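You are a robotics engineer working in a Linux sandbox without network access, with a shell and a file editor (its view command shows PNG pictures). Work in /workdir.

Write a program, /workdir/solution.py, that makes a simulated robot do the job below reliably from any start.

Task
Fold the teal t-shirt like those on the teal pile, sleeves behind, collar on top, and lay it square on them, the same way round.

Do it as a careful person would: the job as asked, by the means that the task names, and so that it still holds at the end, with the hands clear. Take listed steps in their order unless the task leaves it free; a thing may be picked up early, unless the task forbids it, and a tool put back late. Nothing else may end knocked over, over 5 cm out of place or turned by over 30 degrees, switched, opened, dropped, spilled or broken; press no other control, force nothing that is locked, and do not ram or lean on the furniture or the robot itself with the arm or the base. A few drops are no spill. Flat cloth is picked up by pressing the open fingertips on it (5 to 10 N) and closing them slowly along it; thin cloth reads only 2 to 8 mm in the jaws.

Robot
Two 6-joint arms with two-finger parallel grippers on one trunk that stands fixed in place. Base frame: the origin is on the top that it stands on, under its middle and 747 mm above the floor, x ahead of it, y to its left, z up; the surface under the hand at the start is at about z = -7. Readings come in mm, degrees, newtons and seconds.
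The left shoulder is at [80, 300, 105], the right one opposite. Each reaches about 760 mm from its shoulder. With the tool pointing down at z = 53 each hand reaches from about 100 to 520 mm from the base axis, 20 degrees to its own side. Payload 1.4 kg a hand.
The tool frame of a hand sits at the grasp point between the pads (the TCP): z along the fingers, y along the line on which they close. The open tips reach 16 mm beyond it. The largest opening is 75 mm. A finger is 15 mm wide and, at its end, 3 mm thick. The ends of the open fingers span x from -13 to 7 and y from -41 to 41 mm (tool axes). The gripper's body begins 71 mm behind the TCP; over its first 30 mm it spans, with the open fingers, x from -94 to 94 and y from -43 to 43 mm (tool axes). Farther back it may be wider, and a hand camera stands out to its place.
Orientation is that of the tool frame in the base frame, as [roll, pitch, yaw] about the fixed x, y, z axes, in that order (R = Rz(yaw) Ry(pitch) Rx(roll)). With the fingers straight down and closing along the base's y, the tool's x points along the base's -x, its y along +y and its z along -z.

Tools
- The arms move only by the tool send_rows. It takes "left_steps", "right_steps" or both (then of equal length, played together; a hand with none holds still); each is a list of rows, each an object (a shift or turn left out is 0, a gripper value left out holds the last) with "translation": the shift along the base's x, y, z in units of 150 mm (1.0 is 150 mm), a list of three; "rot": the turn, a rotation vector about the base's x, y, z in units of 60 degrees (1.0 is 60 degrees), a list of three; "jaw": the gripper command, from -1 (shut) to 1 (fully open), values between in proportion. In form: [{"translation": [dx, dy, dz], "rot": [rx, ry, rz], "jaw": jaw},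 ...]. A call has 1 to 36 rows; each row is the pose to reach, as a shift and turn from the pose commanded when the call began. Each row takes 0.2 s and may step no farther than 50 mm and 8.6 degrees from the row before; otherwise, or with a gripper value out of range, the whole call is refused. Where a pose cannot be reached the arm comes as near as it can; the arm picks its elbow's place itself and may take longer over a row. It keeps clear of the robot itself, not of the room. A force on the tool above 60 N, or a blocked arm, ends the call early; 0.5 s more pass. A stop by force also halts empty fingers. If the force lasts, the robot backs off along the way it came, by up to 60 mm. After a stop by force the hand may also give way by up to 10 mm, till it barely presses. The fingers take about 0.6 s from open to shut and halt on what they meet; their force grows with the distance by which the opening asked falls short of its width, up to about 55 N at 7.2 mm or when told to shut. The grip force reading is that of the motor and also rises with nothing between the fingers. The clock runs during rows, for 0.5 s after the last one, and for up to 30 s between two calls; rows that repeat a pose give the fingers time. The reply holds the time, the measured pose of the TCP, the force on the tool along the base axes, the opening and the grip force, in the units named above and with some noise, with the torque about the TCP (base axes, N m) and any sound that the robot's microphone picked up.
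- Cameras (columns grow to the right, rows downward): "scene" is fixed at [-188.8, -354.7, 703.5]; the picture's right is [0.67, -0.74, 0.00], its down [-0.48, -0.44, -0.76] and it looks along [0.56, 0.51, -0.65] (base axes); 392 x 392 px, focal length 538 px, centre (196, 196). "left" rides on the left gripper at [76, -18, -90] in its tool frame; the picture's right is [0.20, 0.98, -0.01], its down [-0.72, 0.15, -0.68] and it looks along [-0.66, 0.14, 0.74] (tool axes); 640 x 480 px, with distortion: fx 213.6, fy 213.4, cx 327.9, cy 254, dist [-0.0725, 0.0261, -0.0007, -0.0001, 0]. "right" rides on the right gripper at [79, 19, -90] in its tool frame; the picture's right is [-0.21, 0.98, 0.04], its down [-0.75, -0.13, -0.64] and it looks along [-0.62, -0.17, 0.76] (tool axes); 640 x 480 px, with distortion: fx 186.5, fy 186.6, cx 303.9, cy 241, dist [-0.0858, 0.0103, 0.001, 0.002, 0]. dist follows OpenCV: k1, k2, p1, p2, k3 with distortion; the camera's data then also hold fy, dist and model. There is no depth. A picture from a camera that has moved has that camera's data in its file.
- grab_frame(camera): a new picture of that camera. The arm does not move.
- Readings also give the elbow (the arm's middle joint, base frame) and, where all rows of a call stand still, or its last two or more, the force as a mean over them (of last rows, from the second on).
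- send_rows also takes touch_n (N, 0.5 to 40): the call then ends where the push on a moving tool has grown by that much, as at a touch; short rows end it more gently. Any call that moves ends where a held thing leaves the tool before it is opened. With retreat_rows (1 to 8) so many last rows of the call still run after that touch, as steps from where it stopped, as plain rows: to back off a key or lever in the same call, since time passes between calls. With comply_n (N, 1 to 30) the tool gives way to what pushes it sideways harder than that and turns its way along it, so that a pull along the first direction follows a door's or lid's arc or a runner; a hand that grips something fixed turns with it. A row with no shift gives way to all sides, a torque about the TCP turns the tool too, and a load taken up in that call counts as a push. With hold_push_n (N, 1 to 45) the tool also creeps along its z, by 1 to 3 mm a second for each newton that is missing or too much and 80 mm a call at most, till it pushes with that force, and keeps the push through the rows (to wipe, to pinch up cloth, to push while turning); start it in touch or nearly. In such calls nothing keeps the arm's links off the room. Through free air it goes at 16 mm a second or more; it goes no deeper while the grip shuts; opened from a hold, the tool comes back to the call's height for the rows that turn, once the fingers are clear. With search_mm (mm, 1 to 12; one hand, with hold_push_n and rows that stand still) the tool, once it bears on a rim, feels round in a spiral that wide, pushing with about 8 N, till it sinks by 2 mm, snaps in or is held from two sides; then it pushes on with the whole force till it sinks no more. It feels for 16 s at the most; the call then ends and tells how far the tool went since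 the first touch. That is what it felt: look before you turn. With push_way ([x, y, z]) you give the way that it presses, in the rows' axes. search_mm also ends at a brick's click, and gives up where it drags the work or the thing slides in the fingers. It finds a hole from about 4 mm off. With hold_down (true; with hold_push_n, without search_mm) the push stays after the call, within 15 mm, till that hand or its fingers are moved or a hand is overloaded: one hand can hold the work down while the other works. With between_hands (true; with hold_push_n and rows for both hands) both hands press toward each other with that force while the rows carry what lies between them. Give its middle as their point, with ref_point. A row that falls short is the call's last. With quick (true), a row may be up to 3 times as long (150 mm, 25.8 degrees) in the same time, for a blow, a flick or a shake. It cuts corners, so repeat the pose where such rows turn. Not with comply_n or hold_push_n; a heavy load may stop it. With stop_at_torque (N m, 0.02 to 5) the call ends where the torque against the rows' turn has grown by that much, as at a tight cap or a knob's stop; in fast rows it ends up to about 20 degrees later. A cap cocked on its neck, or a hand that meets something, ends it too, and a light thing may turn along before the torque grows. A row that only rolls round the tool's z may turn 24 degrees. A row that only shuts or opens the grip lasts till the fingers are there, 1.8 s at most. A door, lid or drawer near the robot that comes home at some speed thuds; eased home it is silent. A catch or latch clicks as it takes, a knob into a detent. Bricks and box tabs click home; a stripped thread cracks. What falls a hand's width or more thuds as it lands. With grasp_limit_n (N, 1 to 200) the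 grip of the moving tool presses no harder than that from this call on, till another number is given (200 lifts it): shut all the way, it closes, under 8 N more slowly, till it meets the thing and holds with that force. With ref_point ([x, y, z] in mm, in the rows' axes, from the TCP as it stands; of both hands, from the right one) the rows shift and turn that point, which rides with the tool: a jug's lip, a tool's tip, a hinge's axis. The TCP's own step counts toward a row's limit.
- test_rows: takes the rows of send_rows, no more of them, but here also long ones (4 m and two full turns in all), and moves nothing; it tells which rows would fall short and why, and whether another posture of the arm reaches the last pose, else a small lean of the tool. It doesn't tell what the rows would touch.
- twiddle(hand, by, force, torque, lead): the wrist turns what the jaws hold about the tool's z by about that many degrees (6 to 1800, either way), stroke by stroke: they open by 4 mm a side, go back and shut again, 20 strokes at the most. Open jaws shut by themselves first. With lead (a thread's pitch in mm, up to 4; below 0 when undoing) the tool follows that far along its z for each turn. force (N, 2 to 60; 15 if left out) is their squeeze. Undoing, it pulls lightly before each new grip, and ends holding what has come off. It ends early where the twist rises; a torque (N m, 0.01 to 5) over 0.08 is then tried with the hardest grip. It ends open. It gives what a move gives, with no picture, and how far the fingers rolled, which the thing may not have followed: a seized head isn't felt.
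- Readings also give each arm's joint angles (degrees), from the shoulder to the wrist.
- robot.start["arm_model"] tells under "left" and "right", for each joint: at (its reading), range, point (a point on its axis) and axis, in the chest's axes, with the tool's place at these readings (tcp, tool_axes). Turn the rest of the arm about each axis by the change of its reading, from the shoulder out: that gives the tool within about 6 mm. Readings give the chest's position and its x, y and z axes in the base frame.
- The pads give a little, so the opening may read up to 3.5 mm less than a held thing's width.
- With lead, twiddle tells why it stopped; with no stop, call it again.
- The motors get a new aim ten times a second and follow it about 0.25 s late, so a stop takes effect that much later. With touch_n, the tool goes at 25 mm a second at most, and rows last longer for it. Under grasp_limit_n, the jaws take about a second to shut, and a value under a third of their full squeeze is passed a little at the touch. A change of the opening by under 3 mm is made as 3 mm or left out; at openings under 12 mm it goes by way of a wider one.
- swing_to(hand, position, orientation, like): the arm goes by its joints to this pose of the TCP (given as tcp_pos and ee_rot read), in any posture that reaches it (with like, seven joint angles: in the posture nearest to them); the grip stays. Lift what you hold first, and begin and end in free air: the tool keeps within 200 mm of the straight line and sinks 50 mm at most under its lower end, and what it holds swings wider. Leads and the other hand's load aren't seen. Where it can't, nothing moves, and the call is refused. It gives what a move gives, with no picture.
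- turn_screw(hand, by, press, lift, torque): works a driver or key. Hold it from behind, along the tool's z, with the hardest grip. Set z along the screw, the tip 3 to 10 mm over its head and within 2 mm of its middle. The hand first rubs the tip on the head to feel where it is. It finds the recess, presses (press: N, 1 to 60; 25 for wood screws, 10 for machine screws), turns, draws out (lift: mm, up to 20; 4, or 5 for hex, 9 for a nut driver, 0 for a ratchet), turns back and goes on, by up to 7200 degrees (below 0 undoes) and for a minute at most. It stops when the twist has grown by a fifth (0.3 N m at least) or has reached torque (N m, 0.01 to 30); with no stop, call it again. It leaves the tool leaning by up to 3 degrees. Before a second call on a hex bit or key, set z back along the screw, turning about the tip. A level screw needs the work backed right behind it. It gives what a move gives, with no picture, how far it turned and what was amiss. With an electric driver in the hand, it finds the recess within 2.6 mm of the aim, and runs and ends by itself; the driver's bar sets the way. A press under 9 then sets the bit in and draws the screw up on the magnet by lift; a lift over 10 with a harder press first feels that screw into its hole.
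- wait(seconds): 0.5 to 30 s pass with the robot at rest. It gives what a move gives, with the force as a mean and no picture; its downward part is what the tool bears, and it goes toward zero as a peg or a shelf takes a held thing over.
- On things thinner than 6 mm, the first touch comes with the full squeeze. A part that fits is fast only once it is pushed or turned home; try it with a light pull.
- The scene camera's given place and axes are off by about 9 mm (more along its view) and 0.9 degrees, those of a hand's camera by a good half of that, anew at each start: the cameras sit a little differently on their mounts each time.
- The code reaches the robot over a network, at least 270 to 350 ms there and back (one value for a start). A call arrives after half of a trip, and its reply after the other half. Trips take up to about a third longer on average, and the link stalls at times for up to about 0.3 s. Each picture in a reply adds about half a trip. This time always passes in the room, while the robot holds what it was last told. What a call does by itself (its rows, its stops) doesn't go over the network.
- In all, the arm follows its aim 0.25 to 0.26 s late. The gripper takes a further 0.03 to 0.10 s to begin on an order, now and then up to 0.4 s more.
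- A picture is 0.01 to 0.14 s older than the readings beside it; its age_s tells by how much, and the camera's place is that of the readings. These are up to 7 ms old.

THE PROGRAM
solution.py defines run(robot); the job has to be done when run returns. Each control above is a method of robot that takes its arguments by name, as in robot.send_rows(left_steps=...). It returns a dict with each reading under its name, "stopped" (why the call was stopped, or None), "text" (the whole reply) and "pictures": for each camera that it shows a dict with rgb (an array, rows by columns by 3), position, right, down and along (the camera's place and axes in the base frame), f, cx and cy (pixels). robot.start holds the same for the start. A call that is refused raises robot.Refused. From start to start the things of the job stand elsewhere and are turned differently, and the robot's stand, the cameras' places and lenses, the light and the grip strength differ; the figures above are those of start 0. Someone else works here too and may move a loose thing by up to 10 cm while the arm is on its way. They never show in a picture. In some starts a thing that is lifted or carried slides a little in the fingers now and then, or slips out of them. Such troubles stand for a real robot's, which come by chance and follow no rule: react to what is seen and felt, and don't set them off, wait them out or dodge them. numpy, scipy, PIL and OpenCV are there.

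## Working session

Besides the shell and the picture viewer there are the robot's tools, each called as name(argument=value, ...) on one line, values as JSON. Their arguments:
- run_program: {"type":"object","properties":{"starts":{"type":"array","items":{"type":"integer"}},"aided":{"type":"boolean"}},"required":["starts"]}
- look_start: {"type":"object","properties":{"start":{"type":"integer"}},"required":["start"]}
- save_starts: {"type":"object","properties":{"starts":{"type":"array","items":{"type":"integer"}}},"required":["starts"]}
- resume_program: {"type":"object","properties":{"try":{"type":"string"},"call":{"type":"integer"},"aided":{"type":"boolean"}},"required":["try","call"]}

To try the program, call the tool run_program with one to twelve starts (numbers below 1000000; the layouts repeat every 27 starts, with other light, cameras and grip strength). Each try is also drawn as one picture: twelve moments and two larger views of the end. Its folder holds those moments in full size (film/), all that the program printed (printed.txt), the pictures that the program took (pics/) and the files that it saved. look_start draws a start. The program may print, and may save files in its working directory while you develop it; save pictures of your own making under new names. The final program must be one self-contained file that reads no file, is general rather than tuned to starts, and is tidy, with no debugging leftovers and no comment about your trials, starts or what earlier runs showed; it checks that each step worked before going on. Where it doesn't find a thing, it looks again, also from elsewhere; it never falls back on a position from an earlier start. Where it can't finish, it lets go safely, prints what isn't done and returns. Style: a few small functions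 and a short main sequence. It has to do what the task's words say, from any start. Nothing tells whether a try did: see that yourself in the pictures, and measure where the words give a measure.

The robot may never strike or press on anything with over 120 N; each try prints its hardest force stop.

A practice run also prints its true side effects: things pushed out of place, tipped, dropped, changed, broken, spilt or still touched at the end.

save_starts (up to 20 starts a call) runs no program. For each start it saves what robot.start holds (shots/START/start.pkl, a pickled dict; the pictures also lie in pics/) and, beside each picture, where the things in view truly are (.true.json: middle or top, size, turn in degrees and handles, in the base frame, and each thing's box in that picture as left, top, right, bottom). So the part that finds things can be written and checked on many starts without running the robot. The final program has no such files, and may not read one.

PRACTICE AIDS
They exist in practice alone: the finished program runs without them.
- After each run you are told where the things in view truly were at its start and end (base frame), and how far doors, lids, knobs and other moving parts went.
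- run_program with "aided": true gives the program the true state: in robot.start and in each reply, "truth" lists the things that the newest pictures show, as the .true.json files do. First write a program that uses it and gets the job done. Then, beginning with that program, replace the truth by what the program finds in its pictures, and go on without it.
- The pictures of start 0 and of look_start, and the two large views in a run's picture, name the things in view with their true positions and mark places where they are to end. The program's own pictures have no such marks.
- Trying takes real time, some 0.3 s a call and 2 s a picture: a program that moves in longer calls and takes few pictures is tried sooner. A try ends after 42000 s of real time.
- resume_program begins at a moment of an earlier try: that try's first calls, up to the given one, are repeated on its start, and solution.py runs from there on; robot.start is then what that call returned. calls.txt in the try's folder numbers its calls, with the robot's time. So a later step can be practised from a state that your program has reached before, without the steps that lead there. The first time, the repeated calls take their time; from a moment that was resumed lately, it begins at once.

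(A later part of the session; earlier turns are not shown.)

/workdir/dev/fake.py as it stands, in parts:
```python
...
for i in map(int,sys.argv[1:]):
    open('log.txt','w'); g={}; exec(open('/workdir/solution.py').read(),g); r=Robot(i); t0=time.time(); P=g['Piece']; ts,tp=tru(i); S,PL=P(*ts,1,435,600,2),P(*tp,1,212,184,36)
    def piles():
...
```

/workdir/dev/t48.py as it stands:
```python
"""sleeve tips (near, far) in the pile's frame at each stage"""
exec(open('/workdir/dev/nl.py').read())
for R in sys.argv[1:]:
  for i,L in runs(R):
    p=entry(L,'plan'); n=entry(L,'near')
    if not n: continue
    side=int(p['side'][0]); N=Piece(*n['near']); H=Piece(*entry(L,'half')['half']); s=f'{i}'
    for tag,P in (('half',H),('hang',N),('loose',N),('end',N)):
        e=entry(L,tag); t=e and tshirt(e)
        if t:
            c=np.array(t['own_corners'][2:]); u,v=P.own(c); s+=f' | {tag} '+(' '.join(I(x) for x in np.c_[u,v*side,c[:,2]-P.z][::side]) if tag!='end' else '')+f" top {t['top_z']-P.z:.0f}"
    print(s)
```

View /workdir/dev/m.png

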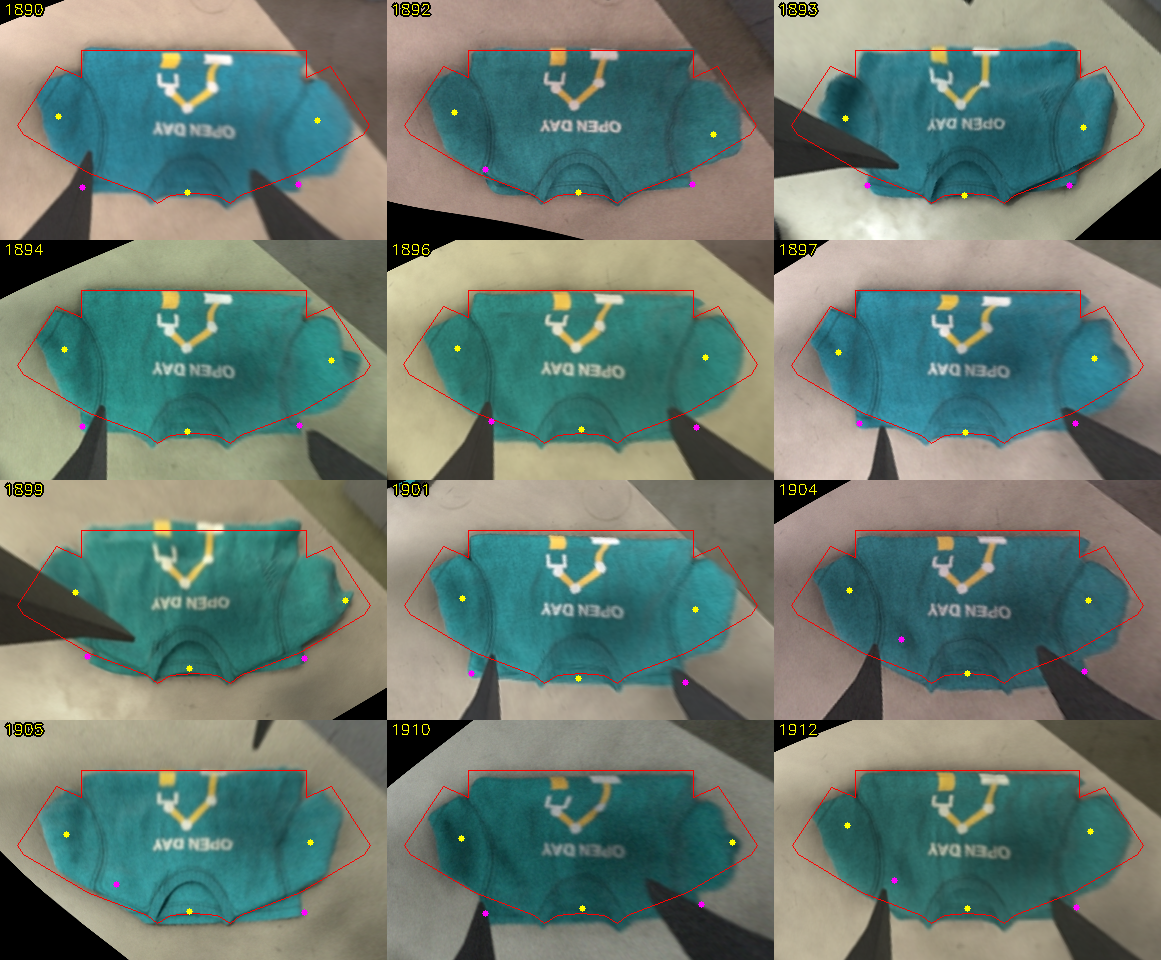

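```bash
cd /workdir/dev && cat v4.py; cat dbg.py; cat nl.py; ls ../runs/028_start1912 ../runs/028_start1912/film; ls ../runs/028_start1912/pics | wc -l
```

```text
"""v4.py RUN cols cams tags starts: raw pictures, cropped round the teal shirt"""
exec(open('/workdir/dev/nl.py').read())
R,cols,cams,tags=sys.argv[1:5]; ims=[]; S=int(os.environ.get('S',300))
def aimed(p,c,half):
    A=np.array([p['right'],p['down'],p['along']]); w=np.array(c)-p['position']; d=np.linalg.norm(w); w/=d; r=unit(np.cross(w,UP)); dn=np.cross(w,r)
    g=np.linspace(-half,half,S); P=(d*w+g[None,:,None]*r+g[:,None,None]*dn).reshape(-1,3)@A.T
    px=cv2.projectPoints(P,np.zeros(3),np.zeros(3),*lens(p))[0].reshape(S,S,2).astype(np.float32); px[(unit(P)[:,2]<.35).reshape(S,S)]=-9
    return cv2.remap(p['rgb'],px[...,0],px[...,1],cv2.INTER_CUBIC)
for i,L in runs(R,[int(x) for x in sys.argv[5:]] or None):
    for e in L:
        if e['tag'] in tags.split(',') and tshirt(e):
            for c,Q,p in e['views']:
                if c in cams.split(','): ims.append(label(aimed(p,tshirt(e)['centre'],float(os.environ.get('H',200))),f"{i} {e['tag']} {c[0]}"))
grid(ims,int(cols))


import time, pickle, sys
np.set_printoptions(precision=1,suppress=True,linewidth=200)
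T0=time.time(); LOG=[]; SEEN=[]; TRUTH={}; ERR=[None]; SURE=[0]; STAGE=[0]
def I(a): return '('+','.join(f'{x:.0f}' for x in np.ravel(a))+')'
def log(*a):
    with open('log.txt','a') as f: print(*a,file=f)
def keep(tag,**k):
    LOG.append(dict(tag=tag,views=SEEN[:],truth=list(TRUTH.values()),errors=ERR[0],**k)); SEEN.clear(); TRUTH.clear(); pickle.dump(LOG,open('log.pkl','wb'))
def note(s,tag,pics=0):
    r=s.reading; m=s.model
    log(tag,round(time.time()-T0),r['clock'],*[f"| {h[0]} {I(m.tip(h,s.aim))} err {I(m.tip(h,s.angles())-m.tip(h,s.aim))} Fz {r[h+'_contact_force'][2]} gap {r[h+'_finger_gap']}" for h in HANDS],
        '| slant',*[f"{57*(y:=m.chain(h,s.angles())[1][:,1])[2]*np.sign(y[0]):.1f}" for h in HANDS],'roll',I(s.angles()[5::6]))
    if pics:
        for c in ('left','right','scene')[:pics]: s.robot.grab_frame(camera=c)
        keep(tag)
def tell(tag,**k):
    log(tag,round(time.time()-T0),*[f'{n} {I(v)}' for n,v in k.items()]); keep(tag,**{n:tuple(np.ravel(v)) for n,v in k.items()})
class Spy:
    def __init__(s,r): s.r=r; s.start=s.last=r.start; s.Refused=r.Refused
    def grab_frame(s,camera):
        r=s.r.grab_frame(camera=camera); SEEN.append((camera,np.hstack([np.delete(s.last[h+'_joint angles'],2) for h in HANDS]),r['pictures'][camera]))
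        for t in r.get('truth',[]): TRUTH[t['name'],'folded' in t['name'] and t['centre'][2]>12]=t
        return r
    def send_rows(s,**k):
        s.last=r=s.r.send_rows(**k)
        if r['stopped'] or 'reach' in r['text'] or 'sound' in r['text']: log('!!STOP',r['clock'],r['stopped'],*[l for l in r['text'].split('\n') if 'reach' in l or 'sound' in l])
        return r
def after(name,hook,owner=None):
    f=getattr(owner,name) if owner else globals()[name]
    def g(*a,**k):
        out=f(*a,**k); hook(sys._getframe(1),out,*a); return out
    setattr(owner,name,g) if owner else globals().update({name:g})
after('survey',lambda fr,out,arms:ERR.__setitem__(0,np.array(list(arms.model.errors.values()))))
after('match',lambda fr,out,*a:SURE.__setitem__(0,100*out[1]))
after('plan',lambda fr,o,m,shirt,pile:tell('plan',shirt=shirt,pile=pile,near=o[1],half=o[0],side=o[2],sure=SURE[0]))
after('likeness',lambda fr,o,*a:fr.f_code.co_name=='approach' and tell('hover',like=100*o.max()))
def _found(fr,o,*a):
    tag,key={'fold_in_half':('half','half'),'draw_pile':('near','near'),'fold_onto_pile':('end','stack'),'push_back':('back','stack')}.get(fr.f_code.co_name,('again','piece')); tell(tag,**{key:o},sure=SURE[0])
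after('find_again',_found)
after('draw_pile',lambda fr,o,*a:any(e['tag']=='near' for e in LOG) or tell('near',near=o[0],sure=0))
after('go',lambda fr,o,s,*a:fr.f_code.co_name=='pinch' and note(s,'shut',2*(fr.f_locals['newtons']>6)),Arms)
def _settled(fr,o,s,*a):
    if fr.f_code.co_name=='carry':
        k=fr.f_locals['count']; note(s,*([('up',3),('down',0)] if len(fr.f_locals['way'])==4 else [('hang',3),('over',0),('over',0),('low',0),('laid',3)])[k])
after('settle',_settled,Arms)
after('carry',lambda fr,o,s,way,p:len(way)>4 and note(s,'loose',3))
"""tools for the new log format"""
import sys,glob,pickle,os
exec(open('/workdir/dev/a1.py').read()+open('/workdir/dev/a2.py').read()+open('/workdir/dev/a3.py').read()+open('/workdir/dev/key.py').read())
np.set_printoptions(precision=1,suppress=True,linewidth=200)
I=lambda a:'('+','.join(f'{x:.0f}' for x in np.ravel(a))+')'
def runs(r,only=None):
    D=sorted((int(d.split('start')[-1].split('_')[0]),d) for d in glob.glob(f'/workdir/runs/{int(r):03d}_start*'))
    return [(i,pickle.load(open(d+'/log.pkl','rb'))) for i,d in D if (only is None or i in only) and os.path.exists(d+'/log.pkl')]
def entry(L,tag,k=0): return ([e for e in L if e['tag']==tag]+[None]*9)[k]
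def vw(e): return [view_of(*v) for v in e['views'] if v[0]!='scene']
def ortho(model,view,piece,up,u=(-60,280),v=(-150,150),s=1.0):
    U,Vv=np.meshgrid(np.arange(u[1],u[0],-s),np.arange(v[1],v[0],-s),indexing='ij')
    P=piece.at(U[...,None],Vv[...,None],up); (place,),(turn,)=cameras(model,[view])
    p=(P-place).reshape(-1,3)@turn@view.axes; px=cv2.projectPoints(p,np.zeros(3),np.zeros(3),*lens(view.picture))[0].reshape(*U.shape,2).astype(np.float32)
    px[(unit(p)[:,2]<.35).reshape(U.shape)]=-9
    return cv2.remap(view.picture['rgb'],px[...,0],px[...,1],cv2.INTER_LINEAR)
def mark(im,piece,pts,col,u=(-60,280),v=(-150,150),s=1.0,line=True):
    a,b=piece.own(np.array(pts,float)); q=np.c_[(v[1]-b)/s,(u[1]-a)/s].round().astype(np.int32)
    if line: cv2.polylines(im,[q],True,col,1)
    else: [cv2.circle(im,tuple(map(int,x)),3,col,-1) for x in q]
    return im
def label(im,t): im=np.ascontiguousarray(im); cv2.putText(im,str(t),(3,14),0,.5,(0,0,0),3); cv2.putText(im,str(t),(3,14),0,.5,(255,255,0),1); return im
def grid(ims,c,f='/workdir/dev/m.png'):
    ims=ims+[np.zeros_like(ims[0])]*(-len(ims)%c); cv2.imwrite(f,np.vstack([np.hstack(ims[k:k+c]) for k in range(0,len(ims),c)])[...,::-1])
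def tpiles(e): return sorted([t for t in e['truth'] if 'folded' in t['name']],key=lambda t:-t['centre'][2])
def tshirt(e): return ([t for t in e['truth'] if t['name']=='teal t-shirt']+[None])[0]
def heights(M,W,P,box=dict(u=(-60,280),v=(-150,150),s=2.0),Z=np.arange(0,100,2.5)):
    C=[];O=[]; G=lambda a,s:cv2.GaussianBlur(a,(0,0),s)
    for z in Z:
        ims=np.array([ortho(M,v,P,z,**box) for v in W]).astype(np.float32); g=np.log(ims[...,1]+ims[...,2]+20); ok=(ims[...,1]>1.25*ims[...,0]+5)|(ims[...,0]>95)
        ok=np.array([G(o.astype(np.float32),2)>.9 for o in ok]); d=np.array([G(x,.6)-G(x,3) for x in g]); d=np.array([x/np.sqrt(G(x*x,3)+1e-5) for x in d])*ok
        n=ok.sum(0); C.append(G(((d.sum(0)**2-(d*d).sum(0))/np.maximum(n*(n-1),2)).astype(np.float32),3.5)); O.append((ims*ok[...,None]).sum(0)/np.maximum(n,1)[...,None])
    C=np.array(C); S=np.zeros_like(C); k=np.arange(len(Z)); pen=np.minimum(.25*abs(k[:,None]-k),3).astype(np.float32)
    for ax in (1,2):
        for sg in (1,-1):
            A=np.moveaxis(C,ax,0)[::sg]; T=np.moveaxis(S,ax,0)[::sg]; acc=np.zeros_like(A[0])
            for j in range(len(A)): acc=A[j]+(acc[None]-pen[:,:,None]).max(1); acc-=acc.max(0); T[j]+=acc
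    K=S.argmax(0); return Z[K],np.take_along_axis(np.array(O),K[None,...,None],0)[0].astype(np.uint8)
def hcol(h): return cv2.applyColorMap(np.clip((h-30)/60*255,0,255).astype(np.uint8),cv2.COLORMAP_JET)[...,::-1]
../runs/028_start1912:
calls.txt
film
film.png
log.pkl
log.txt
pics
printed.txt
solution.py

../runs/028_start1912/film:
00_0s.png
01_21s.png
02_44s.png
03_92s.png
04_109s.png
05_135s.png
06_154s.png
07_186s.png
08_202s.png
09_232s.png
10_279s.png
11_328s.png
146
```

View /workdir/runs/028_start1912/film.png

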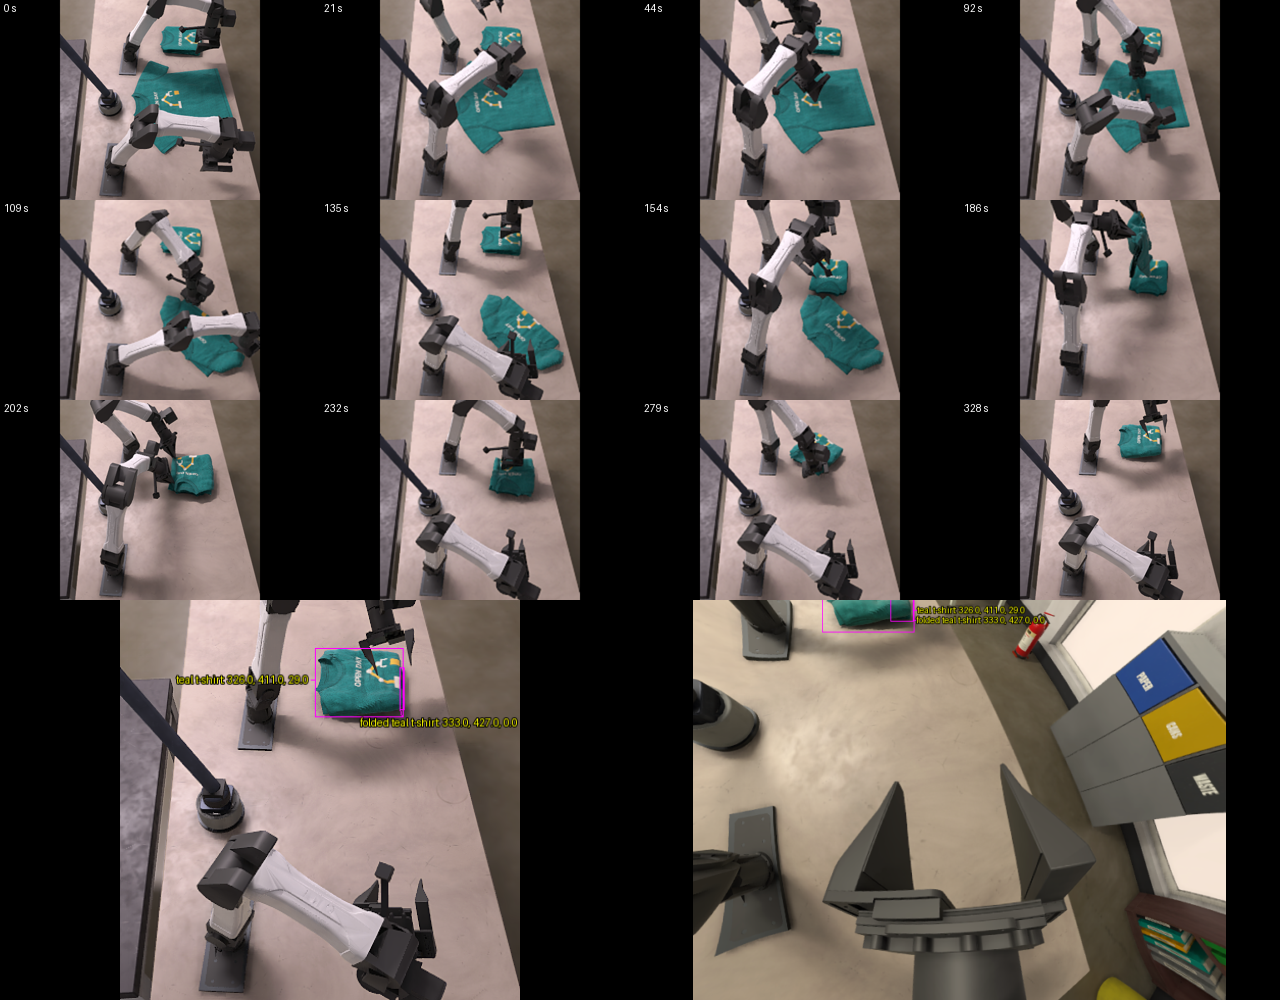

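```bash
cd /workdir/runs && for s in 1890 1892 1893 1894 1896 1897 1899 1901 1904 1905 1910 1912; do echo -n "$s "; grep '^plan' 028_start$s/log.txt | sed 's/,1,4[0-9][0-9],600,2//; s/,1,212,184//g'; done; for s in 1893 1899 1897; do echo == $s; grep -E '^(shut|up|down|half|hang|over|low|laid)' 028_start$s/log.txt; done; cat 028_start1912/printed.txt; head -5 028_start1912/calls.txt; ls 028_start1912/pics | head -8; cat 028_start1912/pics/$(ls 028_start1912/pics | grep json | head -1)
```

```text
1890 plan 274 shirt (116,-74,-9,1) pile (280,333,-9,-4,35) near (352,76,-9,80,35) half (295,-222,-9,42,1,215,600,10) side (1) sure (98)
1892 plan 259 shirt (133,-2,-8,-2) pile (320,344,-8,-6,37) near (352,76,-8,80,37) half (295,-222,-8,42,1,215,600,10) side (1) sure (98)
1893 plan 218 shirt (161,18,-2,11) pile (335,445,-2,26,36) near (352,76,-2,80,36) half (280,-207,-2,42,1,215,600,10) side (1) sure (97)
1894 plan 259 shirt (111,-33,-4,6) pile (221,429,-4,-5,38) near (352,76,-4,80,38) half (295,-222,-4,42,1,215,600,10) side (1) sure (98)
1896 plan 113 shirt (111,-21,-7,17) pile (259,465,-7,6,36) near (402,76,-7,80,36) half (280,-192,-7,42,1,215,600,10) side (1) sure (97)
1897 plan 271 shirt (93,-42,1,-3) pile (298,333,1,15,36) near (402,76,1,80,36) half (265,-200,1,28,1,215,600,10) side (1) sure (98)
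1899 plan 257 shirt (184,-35,-5,5) pile (296,351,-5,48,35) near (352,76,-5,80,35) half (325,-207,-5,42,1,215,600,10) side (1) sure (98)
1901 plan 263 shirt (120,-131,-2,3) pile (319,231,-2,10,36) near (352,76,-2,80,36) half (310,-222,-2,42,1,215,600,10) side (1) sure (98)
1904 plan 216 shirt (153,8,-6,11) pile (293,420,-6,24,37) near (352,76,-6,80,37) half (310,-207,-6,42,1,215,600,10) side (1) sure (98)
1905 plan 260 shirt (91,-40,-7,6) pile (294,362,-7,17,35) near (377,76,-7,80,35) half (280,-207,-7,42,1,215,600,10) side (1) sure (98)
1910 plan 200 shirt (76,26,-1,-2) pile (229,427,-1,5,36) near (402,76,-1,80,36) half (235,-185,-1,28,1,215,600,10) side (1) sure (97)
1912 plan 196 shirt (107,10,-3,10) pile (217,431,-3,-2,33) near (352,76,-3,80,33) half (310,-207,-3,42,1,215,600,10) side (1) sure (98)
== 1893
shut 290 97.3 | l (342,197,1) err (0,-0,3) Fz 13.1 gap 3.1 | r (396,-81,1) err (-2,1,-0) Fz 8.7 gap 2.9 | slant 0.2 -0.2 roll (-59,99)
up 399 107.7 | l (152,-121,247) err (3,2,2) Fz -7.8 gap 2.7 | r (352,-343,247) err (-6,-1,-7) Fz 2.4 gap 2.7 | slant -34.4 47.4 roll (24,3)
down 468 114.8 | l (328,32,7) err (-5,-7,3) Fz 5.5 gap 2.7 | r (522,-185,6) err (-3,0,9) Fz -1.3 gap 2.7 | slant -1.6 3.2 roll (-5,52)
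half 504 half (287,-201,-2,44,1,215,600,12) sure (99)
shut 652 185.4 | l (366,-4,2) err (6,-5,5) Fz 14.2 gap 4.8 | r (253,-110,0) err (1,2,4) Fz 12.3 gap 4.0 | slant -0.0 0.5 roll (73,0)
hang 808 194.5 | l (294,270,344) err (-5,-1,-6) Fz 4.2 gap 4.4 | r (272,118,350) err (-2,4,4) Fz -1.8 gap 3.6 | slant 42.6 54.6 roll (60,-42)
over 866 198.9 | l (385,257,281) err (3,2,-3) Fz 3.8 gap 4.4 | r (356,106,277) err (2,-0,-4) Fz 7.3 gap 3.6 | slant 35.4 48.3 roll (71,-41)
over 919 202.5 | l (521,238,174) err (-2,0,2) Fz -3.4 gap 4.4 | r (499,85,177) err (-0,-2,7) Fz 2.2 gap 3.6 | slant 36.1 50.1 roll (78,-60)
low 1006 206.8 | l (332,265,86) err (2,-3,4) Fz 0.7 gap 4.4 | r (310,112,86) err (0,1,-4) Fz 1.9 gap 3.6 | slant 32.8 33.4 roll (63,-27)
laid 1082 208.9 | l (290,271,49) err (2,0,3) Fz 2.4 gap 4.4 | r (268,118,49) err (0,0,4) Fz 3.6 gap 3.6 | slant 32.9 33.5 roll (56,-21)
== 1899
shut 321 92.6 | l (383,125,-2) err (-1,-1,1) Fz 10.5 gap 3.6 | r (408,-158,-2) err (-1,0,1) Fz 8.5 gap 3.6 | slant -0.1 -0.1 roll (-53,94)
up 423 102.5 | l (197,-121,245) err (3,2,2) Fz -3.2 gap 3.2 | r (397,-343,245) err (-5,2,-2) Fz -1.5 gap 3.6 | slant -35.5 46.5 roll (23,12)
down 492 109.3 | l (373,32,4) err (-3,-3,2) Fz 1.1 gap 3.2 | r (567,-185,4) err (4,3,14) Fz 3.0 gap 3.6 | slant -1.0 7.5 roll (-6,57)
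half 531 half (337,-213,-5,46,1,215,600,10) sure (99)
shut 692 176.4 | l (407,-12,-1) err (6,-2,3) Fz 11.1 gap 6.2 | r (299,-123,-2) err (5,2,4) Fz 17.0 gap 4.4 | slant -0.1 0.9 roll (76,-12)
hang 943 185.4 | l (304,277,340) err (-4,-0,-6) Fz 3.1 gap 5.2 | r (276,125,346) err (-2,7,1) Fz 4.9 gap 4.0 | slant 41.7 53.0 roll (56,-41)
over 1011 189.5 | l (394,260,278) err (4,4,-2) Fz 3.3 gap 5.2 | r (358,110,273) err (-1,2,-11) Fz 3.8 gap 4.0 | slant 36.7 48.5 roll (69,-39)
over 1074 193.0 | l (529,235,171) err (-0,-2,2) Fz -3.2 gap 5.2 | r (501,84,174) err (-1,-3,11) Fz 3.9 gap 4.0 | slant 35.9 50.1 roll (77,-59)
low 1175 197.2 | l (342,270,82) err (0,-2,2) Fz 0.5 gap 5.2 | r (313,118,83) err (2,-3,-3) Fz 1.4 gap 4.0 | slant 32.7 33.6 roll (60,-25)
laid 1232 199.2 | l (300,278,45) err (5,1,4) Fz 1.9 gap 5.2 | r (272,126,45) err (5,0,8) Fz 3.2 gap 4.0 | slant 33.3 33.7 roll (52,-21)
== 1897
shut 334 92.3 | l (311,90,4) err (-0,1,-1) Fz 9.1 gap 3.8 | r (298,-192,4) err (-2,2,2) Fz 11.5 gap 3.5 | slant 0.1 -0.4 roll (-52,99)
up 423 100.4 | l (161,-87,251) err (4,2,-6) Fz -1.8 gap 3.5 | r (302,-350,251) err (-4,3,-2) Fz -5.6 gap 3.5 | slant -41.4 45.7 roll (8,11)
down 497 107.6 | l (369,19,10) err (-1,-4,7) Fz 0.5 gap 3.5 | r (505,-237,10) err (-0,-1,8) Fz -0.9 gap 3.2 | slant -0.8 0.9 roll (-21,58)
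half 534 half (274,-213,1,31,1,215,600,10) sure (99)
shut 665 174.5 | l (395,-38,4) err (1,2,2) Fz 13.0 gap 6.7 | r (261,-117,4) err (4,7,5) Fz 18.4 gap 5.2 | slant 1.2 -0.7 roll (66,11)
hang 947 186.2 | l (350,278,347) err (0,-7,-8) Fz -4.4 gap 6.1 | r (323,126,353) err (-1,5,1) Fz 1.7 gap 4.6 | slant -55.7 54.1 roll (101,-50)
over 1022 190.3 | l (427,265,257) err (1,1,-3) Fz -3.0 gap 6.1 | r (405,112,279) err (-2,-2,8) Fz -0.1 gap 4.6 | slant 56.9 49.3 roll (85,-48)
over 1096 194.0 | l (575,238,177) err (-0,2,4) Fz 0.5 gap 6.1 | r (549,86,180) err (2,1,-4) Fz -2.6 gap 4.6 | slant 56.9 46.4 roll (87,-57)
low 1237 198.8 | l (387,272,89) err (3,-1,5) Fz 0.5 gap 5.2 | r (360,119,90) err (0,2,-10) Fz 1.3 gap 4.6 | slant 33.9 33.4 roll (63,-32)
laid 1306 200.9 | l (346,279,52) err (2,-1,2) Fz 2.1 gap 5.2 | r (319,127,52) err (4,-2,5) Fz 1.3 gap 4.6 | slant 32.7 34.2 roll (59,-27)
1 4.3 s send_rows
2 4.6 s grab_frame
3 5.1 s grab_frame
4 10.9 s send_rows
5 11.2 s grab_frame
000_left.json
000_left.png
000_right.json
000_right.png
000_scene.json
000_scene.png
002_left.json
002_left.png
{"position": [318.5, 274.7, 207.1], "right": [-0.1569, 0.9876, -0.0019], "down": [0.7643, 0.1226, 0.6331], "along": [0.6255, 0.0979, -0.7741], "f": 211.1, "cx": 319.7, "cy": 238.0, "fy": 210.9, "dist": [-0.0878, 0.0291, -0.0009, -0.0024, 0], "model": "radial", "age_s": 0.026}
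```

```bash
cd /workdir/dev && export OMP_NUM_THREADS=1 && cat t62.py; python3 t62.py 28; python3 t48.py 28; S=310 H=230 python3 v4.py 28 4 scene hang
```

```text
"""lean at the over stations against the far corners at release"""
exec(open('/workdir/dev/nl.py').read())
for R in sys.argv[1:]:
  rows=[]
  for i,L in runs(R):
    n=[e for e in L if e['tag']=='near']
    if not entry(L,'end'): continue
    N=Piece(*n[-1]['near']); s=int(entry(L,'plan')['side'][0]); t=tshirt(entry(L,'loose')); p=np.array(t['corners']); c=np.c_[np.c_[N.own(p)]*[1,s],p[:,2]-N.z]
    c=[c[(c[:,:2]@d).argmax()] for d in ((1,-1),(-1,-1))]
    T=[l for l in open(f'/workdir/runs/{int(R):03d}_start{i}/log.txt') if l.startswith('over')]
    sl=np.array([np.degrees(np.arcsin(abs(np.array(l.split('slant')[1].split()[:2],float))/57.01))[::s] for l in T])
    ez=np.array([[float(x) for x in re.findall(r'err \(.*?,.*?,(.*?)\)',l)][::s] for l in T])
    rows.append((sl[0,0],f"{R} {i} fold-end lean {I(sl[:,0])} dz {I(ez[:,0])} corner {I(c[0])} | collar lean {I(sl[:,1])} dz {I(ez[:,1])} corner {I(c[1])} top {t['top_z']-N.z:.0f}"))
  for _,r in sorted(rows): print(r)
28 1894 fold-end lean (38,39) dz (-2,2) corner (212,-83,66) | collar lean (58,61) dz (-1,11) corner (27,-94,45) top 78
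28 1893 fold-end lean (38,39) dz (-3,2) corner (219,-69,72) | collar lean (58,61) dz (-4,7) corner (-0,-58,55) top 81
28 1896 fold-end lean (39,40) dz (1,-1) corner (205,-85,66) | collar lean (58,61) dz (5,-8) corner (-4,-76,45) top 79
28 1905 fold-end lean (39,39) dz (-0,3) corner (234,-87,51) | collar lean (58,61) dz (-9,1) corner (30,-90,55) top 68
28 1910 fold-end lean (39,40) dz (-0,3) corner (218,-80,63) | collar lean (58,62) dz (-2,2) corner (6,-83,46) top 74
28 1912 fold-end lean (40,39) dz (-0,2) corner (209,-99,59) | collar lean (57,62) dz (1,10) corner (9,-108,13) top 73
28 1890 fold-end lean (40,39) dz (-1,4) corner (215,-66,44) | collar lean (58,61) dz (-15,15) corner (14,-86,50) top 93
28 1899 fold-end lean (40,39) dz (-2,2) corner (220,-62,61) | collar lean (58,61) dz (-11,11) corner (16,-77,50) top 87
28 1904 fold-end lean (41,39) dz (1,2) corner (193,-64,70) | collar lean (59,61) dz (3,-2) corner (-20,-83,33) top 80
28 1892 fold-end lean (41,39) dz (2,1) corner (226,-81,62) | collar lean (58,62) dz (0,5) corner (25,-79,54) top 77
28 1901 fold-end lean (44,38) dz (-2,6) corner (195,-86,77) | collar lean (64,62) dz (2,3) corner (-14,-76,46) top 81
28 1897 fold-end lean (86,86) dz (-3,4) corner (231,-87,39) | collar lean (60,54) dz (8,-4) corner (34,-100,43) top 66
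1890 | half (116,203,3) (110,-186,3) top 31 | hang (85,95,199) (67,35,49) top 360 | loose (93,-54,54) (94,12,33) top 93 | end  top 61
1892 | half (122,189,1) (90,-198,1) top 33 | hang (91,99,198) (80,29,45) top 355 | loose (97,-52,62) (95,22,38) top 77 | end  top 58
1893 | half (113,184,2) (100,-173,2) top 33 | hang (75,111,206) (65,45,49) top 365 | loose (90,-45,60) (73,16,33) top 81 | end  top 65
1894 | half (126,194,1) (110,-207,1) top 27 | hang (104,106,195) (99,48,40) top 354 | loose (95,-53,45) (98,30,29) top 78 | end  top 53
1896 | half (128,185,-0) (114,-186,-0) top 25 | hang (81,83,202) (51,28,48) top 362 | loose (90,-55,59) (71,6,30) top 79 | end  top 57
1897 | half (122,194,-1) (113,-191,-1) top 26 | hang (91,83,196) (119,32,52) top 353 | loose (90,-58,49) (124,23,34) top 66 | end  top 51
1899 | half (122,177,2) (110,-227,2) top 25 | hang (90,108,205) (74,27,67) top 362 | loose (96,-50,62) (85,-7,31) top 87 | end  top 69
1901 | half (113,178,2) (97,-173,2) top 25 | hang (85,91,197) (64,22,55) top 358 | loose (84,-56,57) (72,1,30) top 81 | end  top 62
1904 | half (125,178,-0) (110,-181,-0) top 24 | hang (83,88,208) (58,29,66) top 366 | loose (88,-46,64) (69,1,29) top 80 | end  top 61
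1905 | half (120,192,1) (108,-175,1) top 24 | hang (80,95,204) (65,34,51) top 364 | loose (102,-56,50) (128,7,31) top 68 | end  top 56
1910 | half (113,179,-1) (107,-227,-1) top 26 | hang (69,75,203) (57,29,49) top 364 | loose (87,-64,47) (82,14,35) top 74 | end  top 56
1912 | half (132,180,-3) (123,-184,-3) top 23 | hang (87,82,189) (79,20,42) top 348 | loose (80,-60,36) (67,-25,32) top 73 | end  top 49
```

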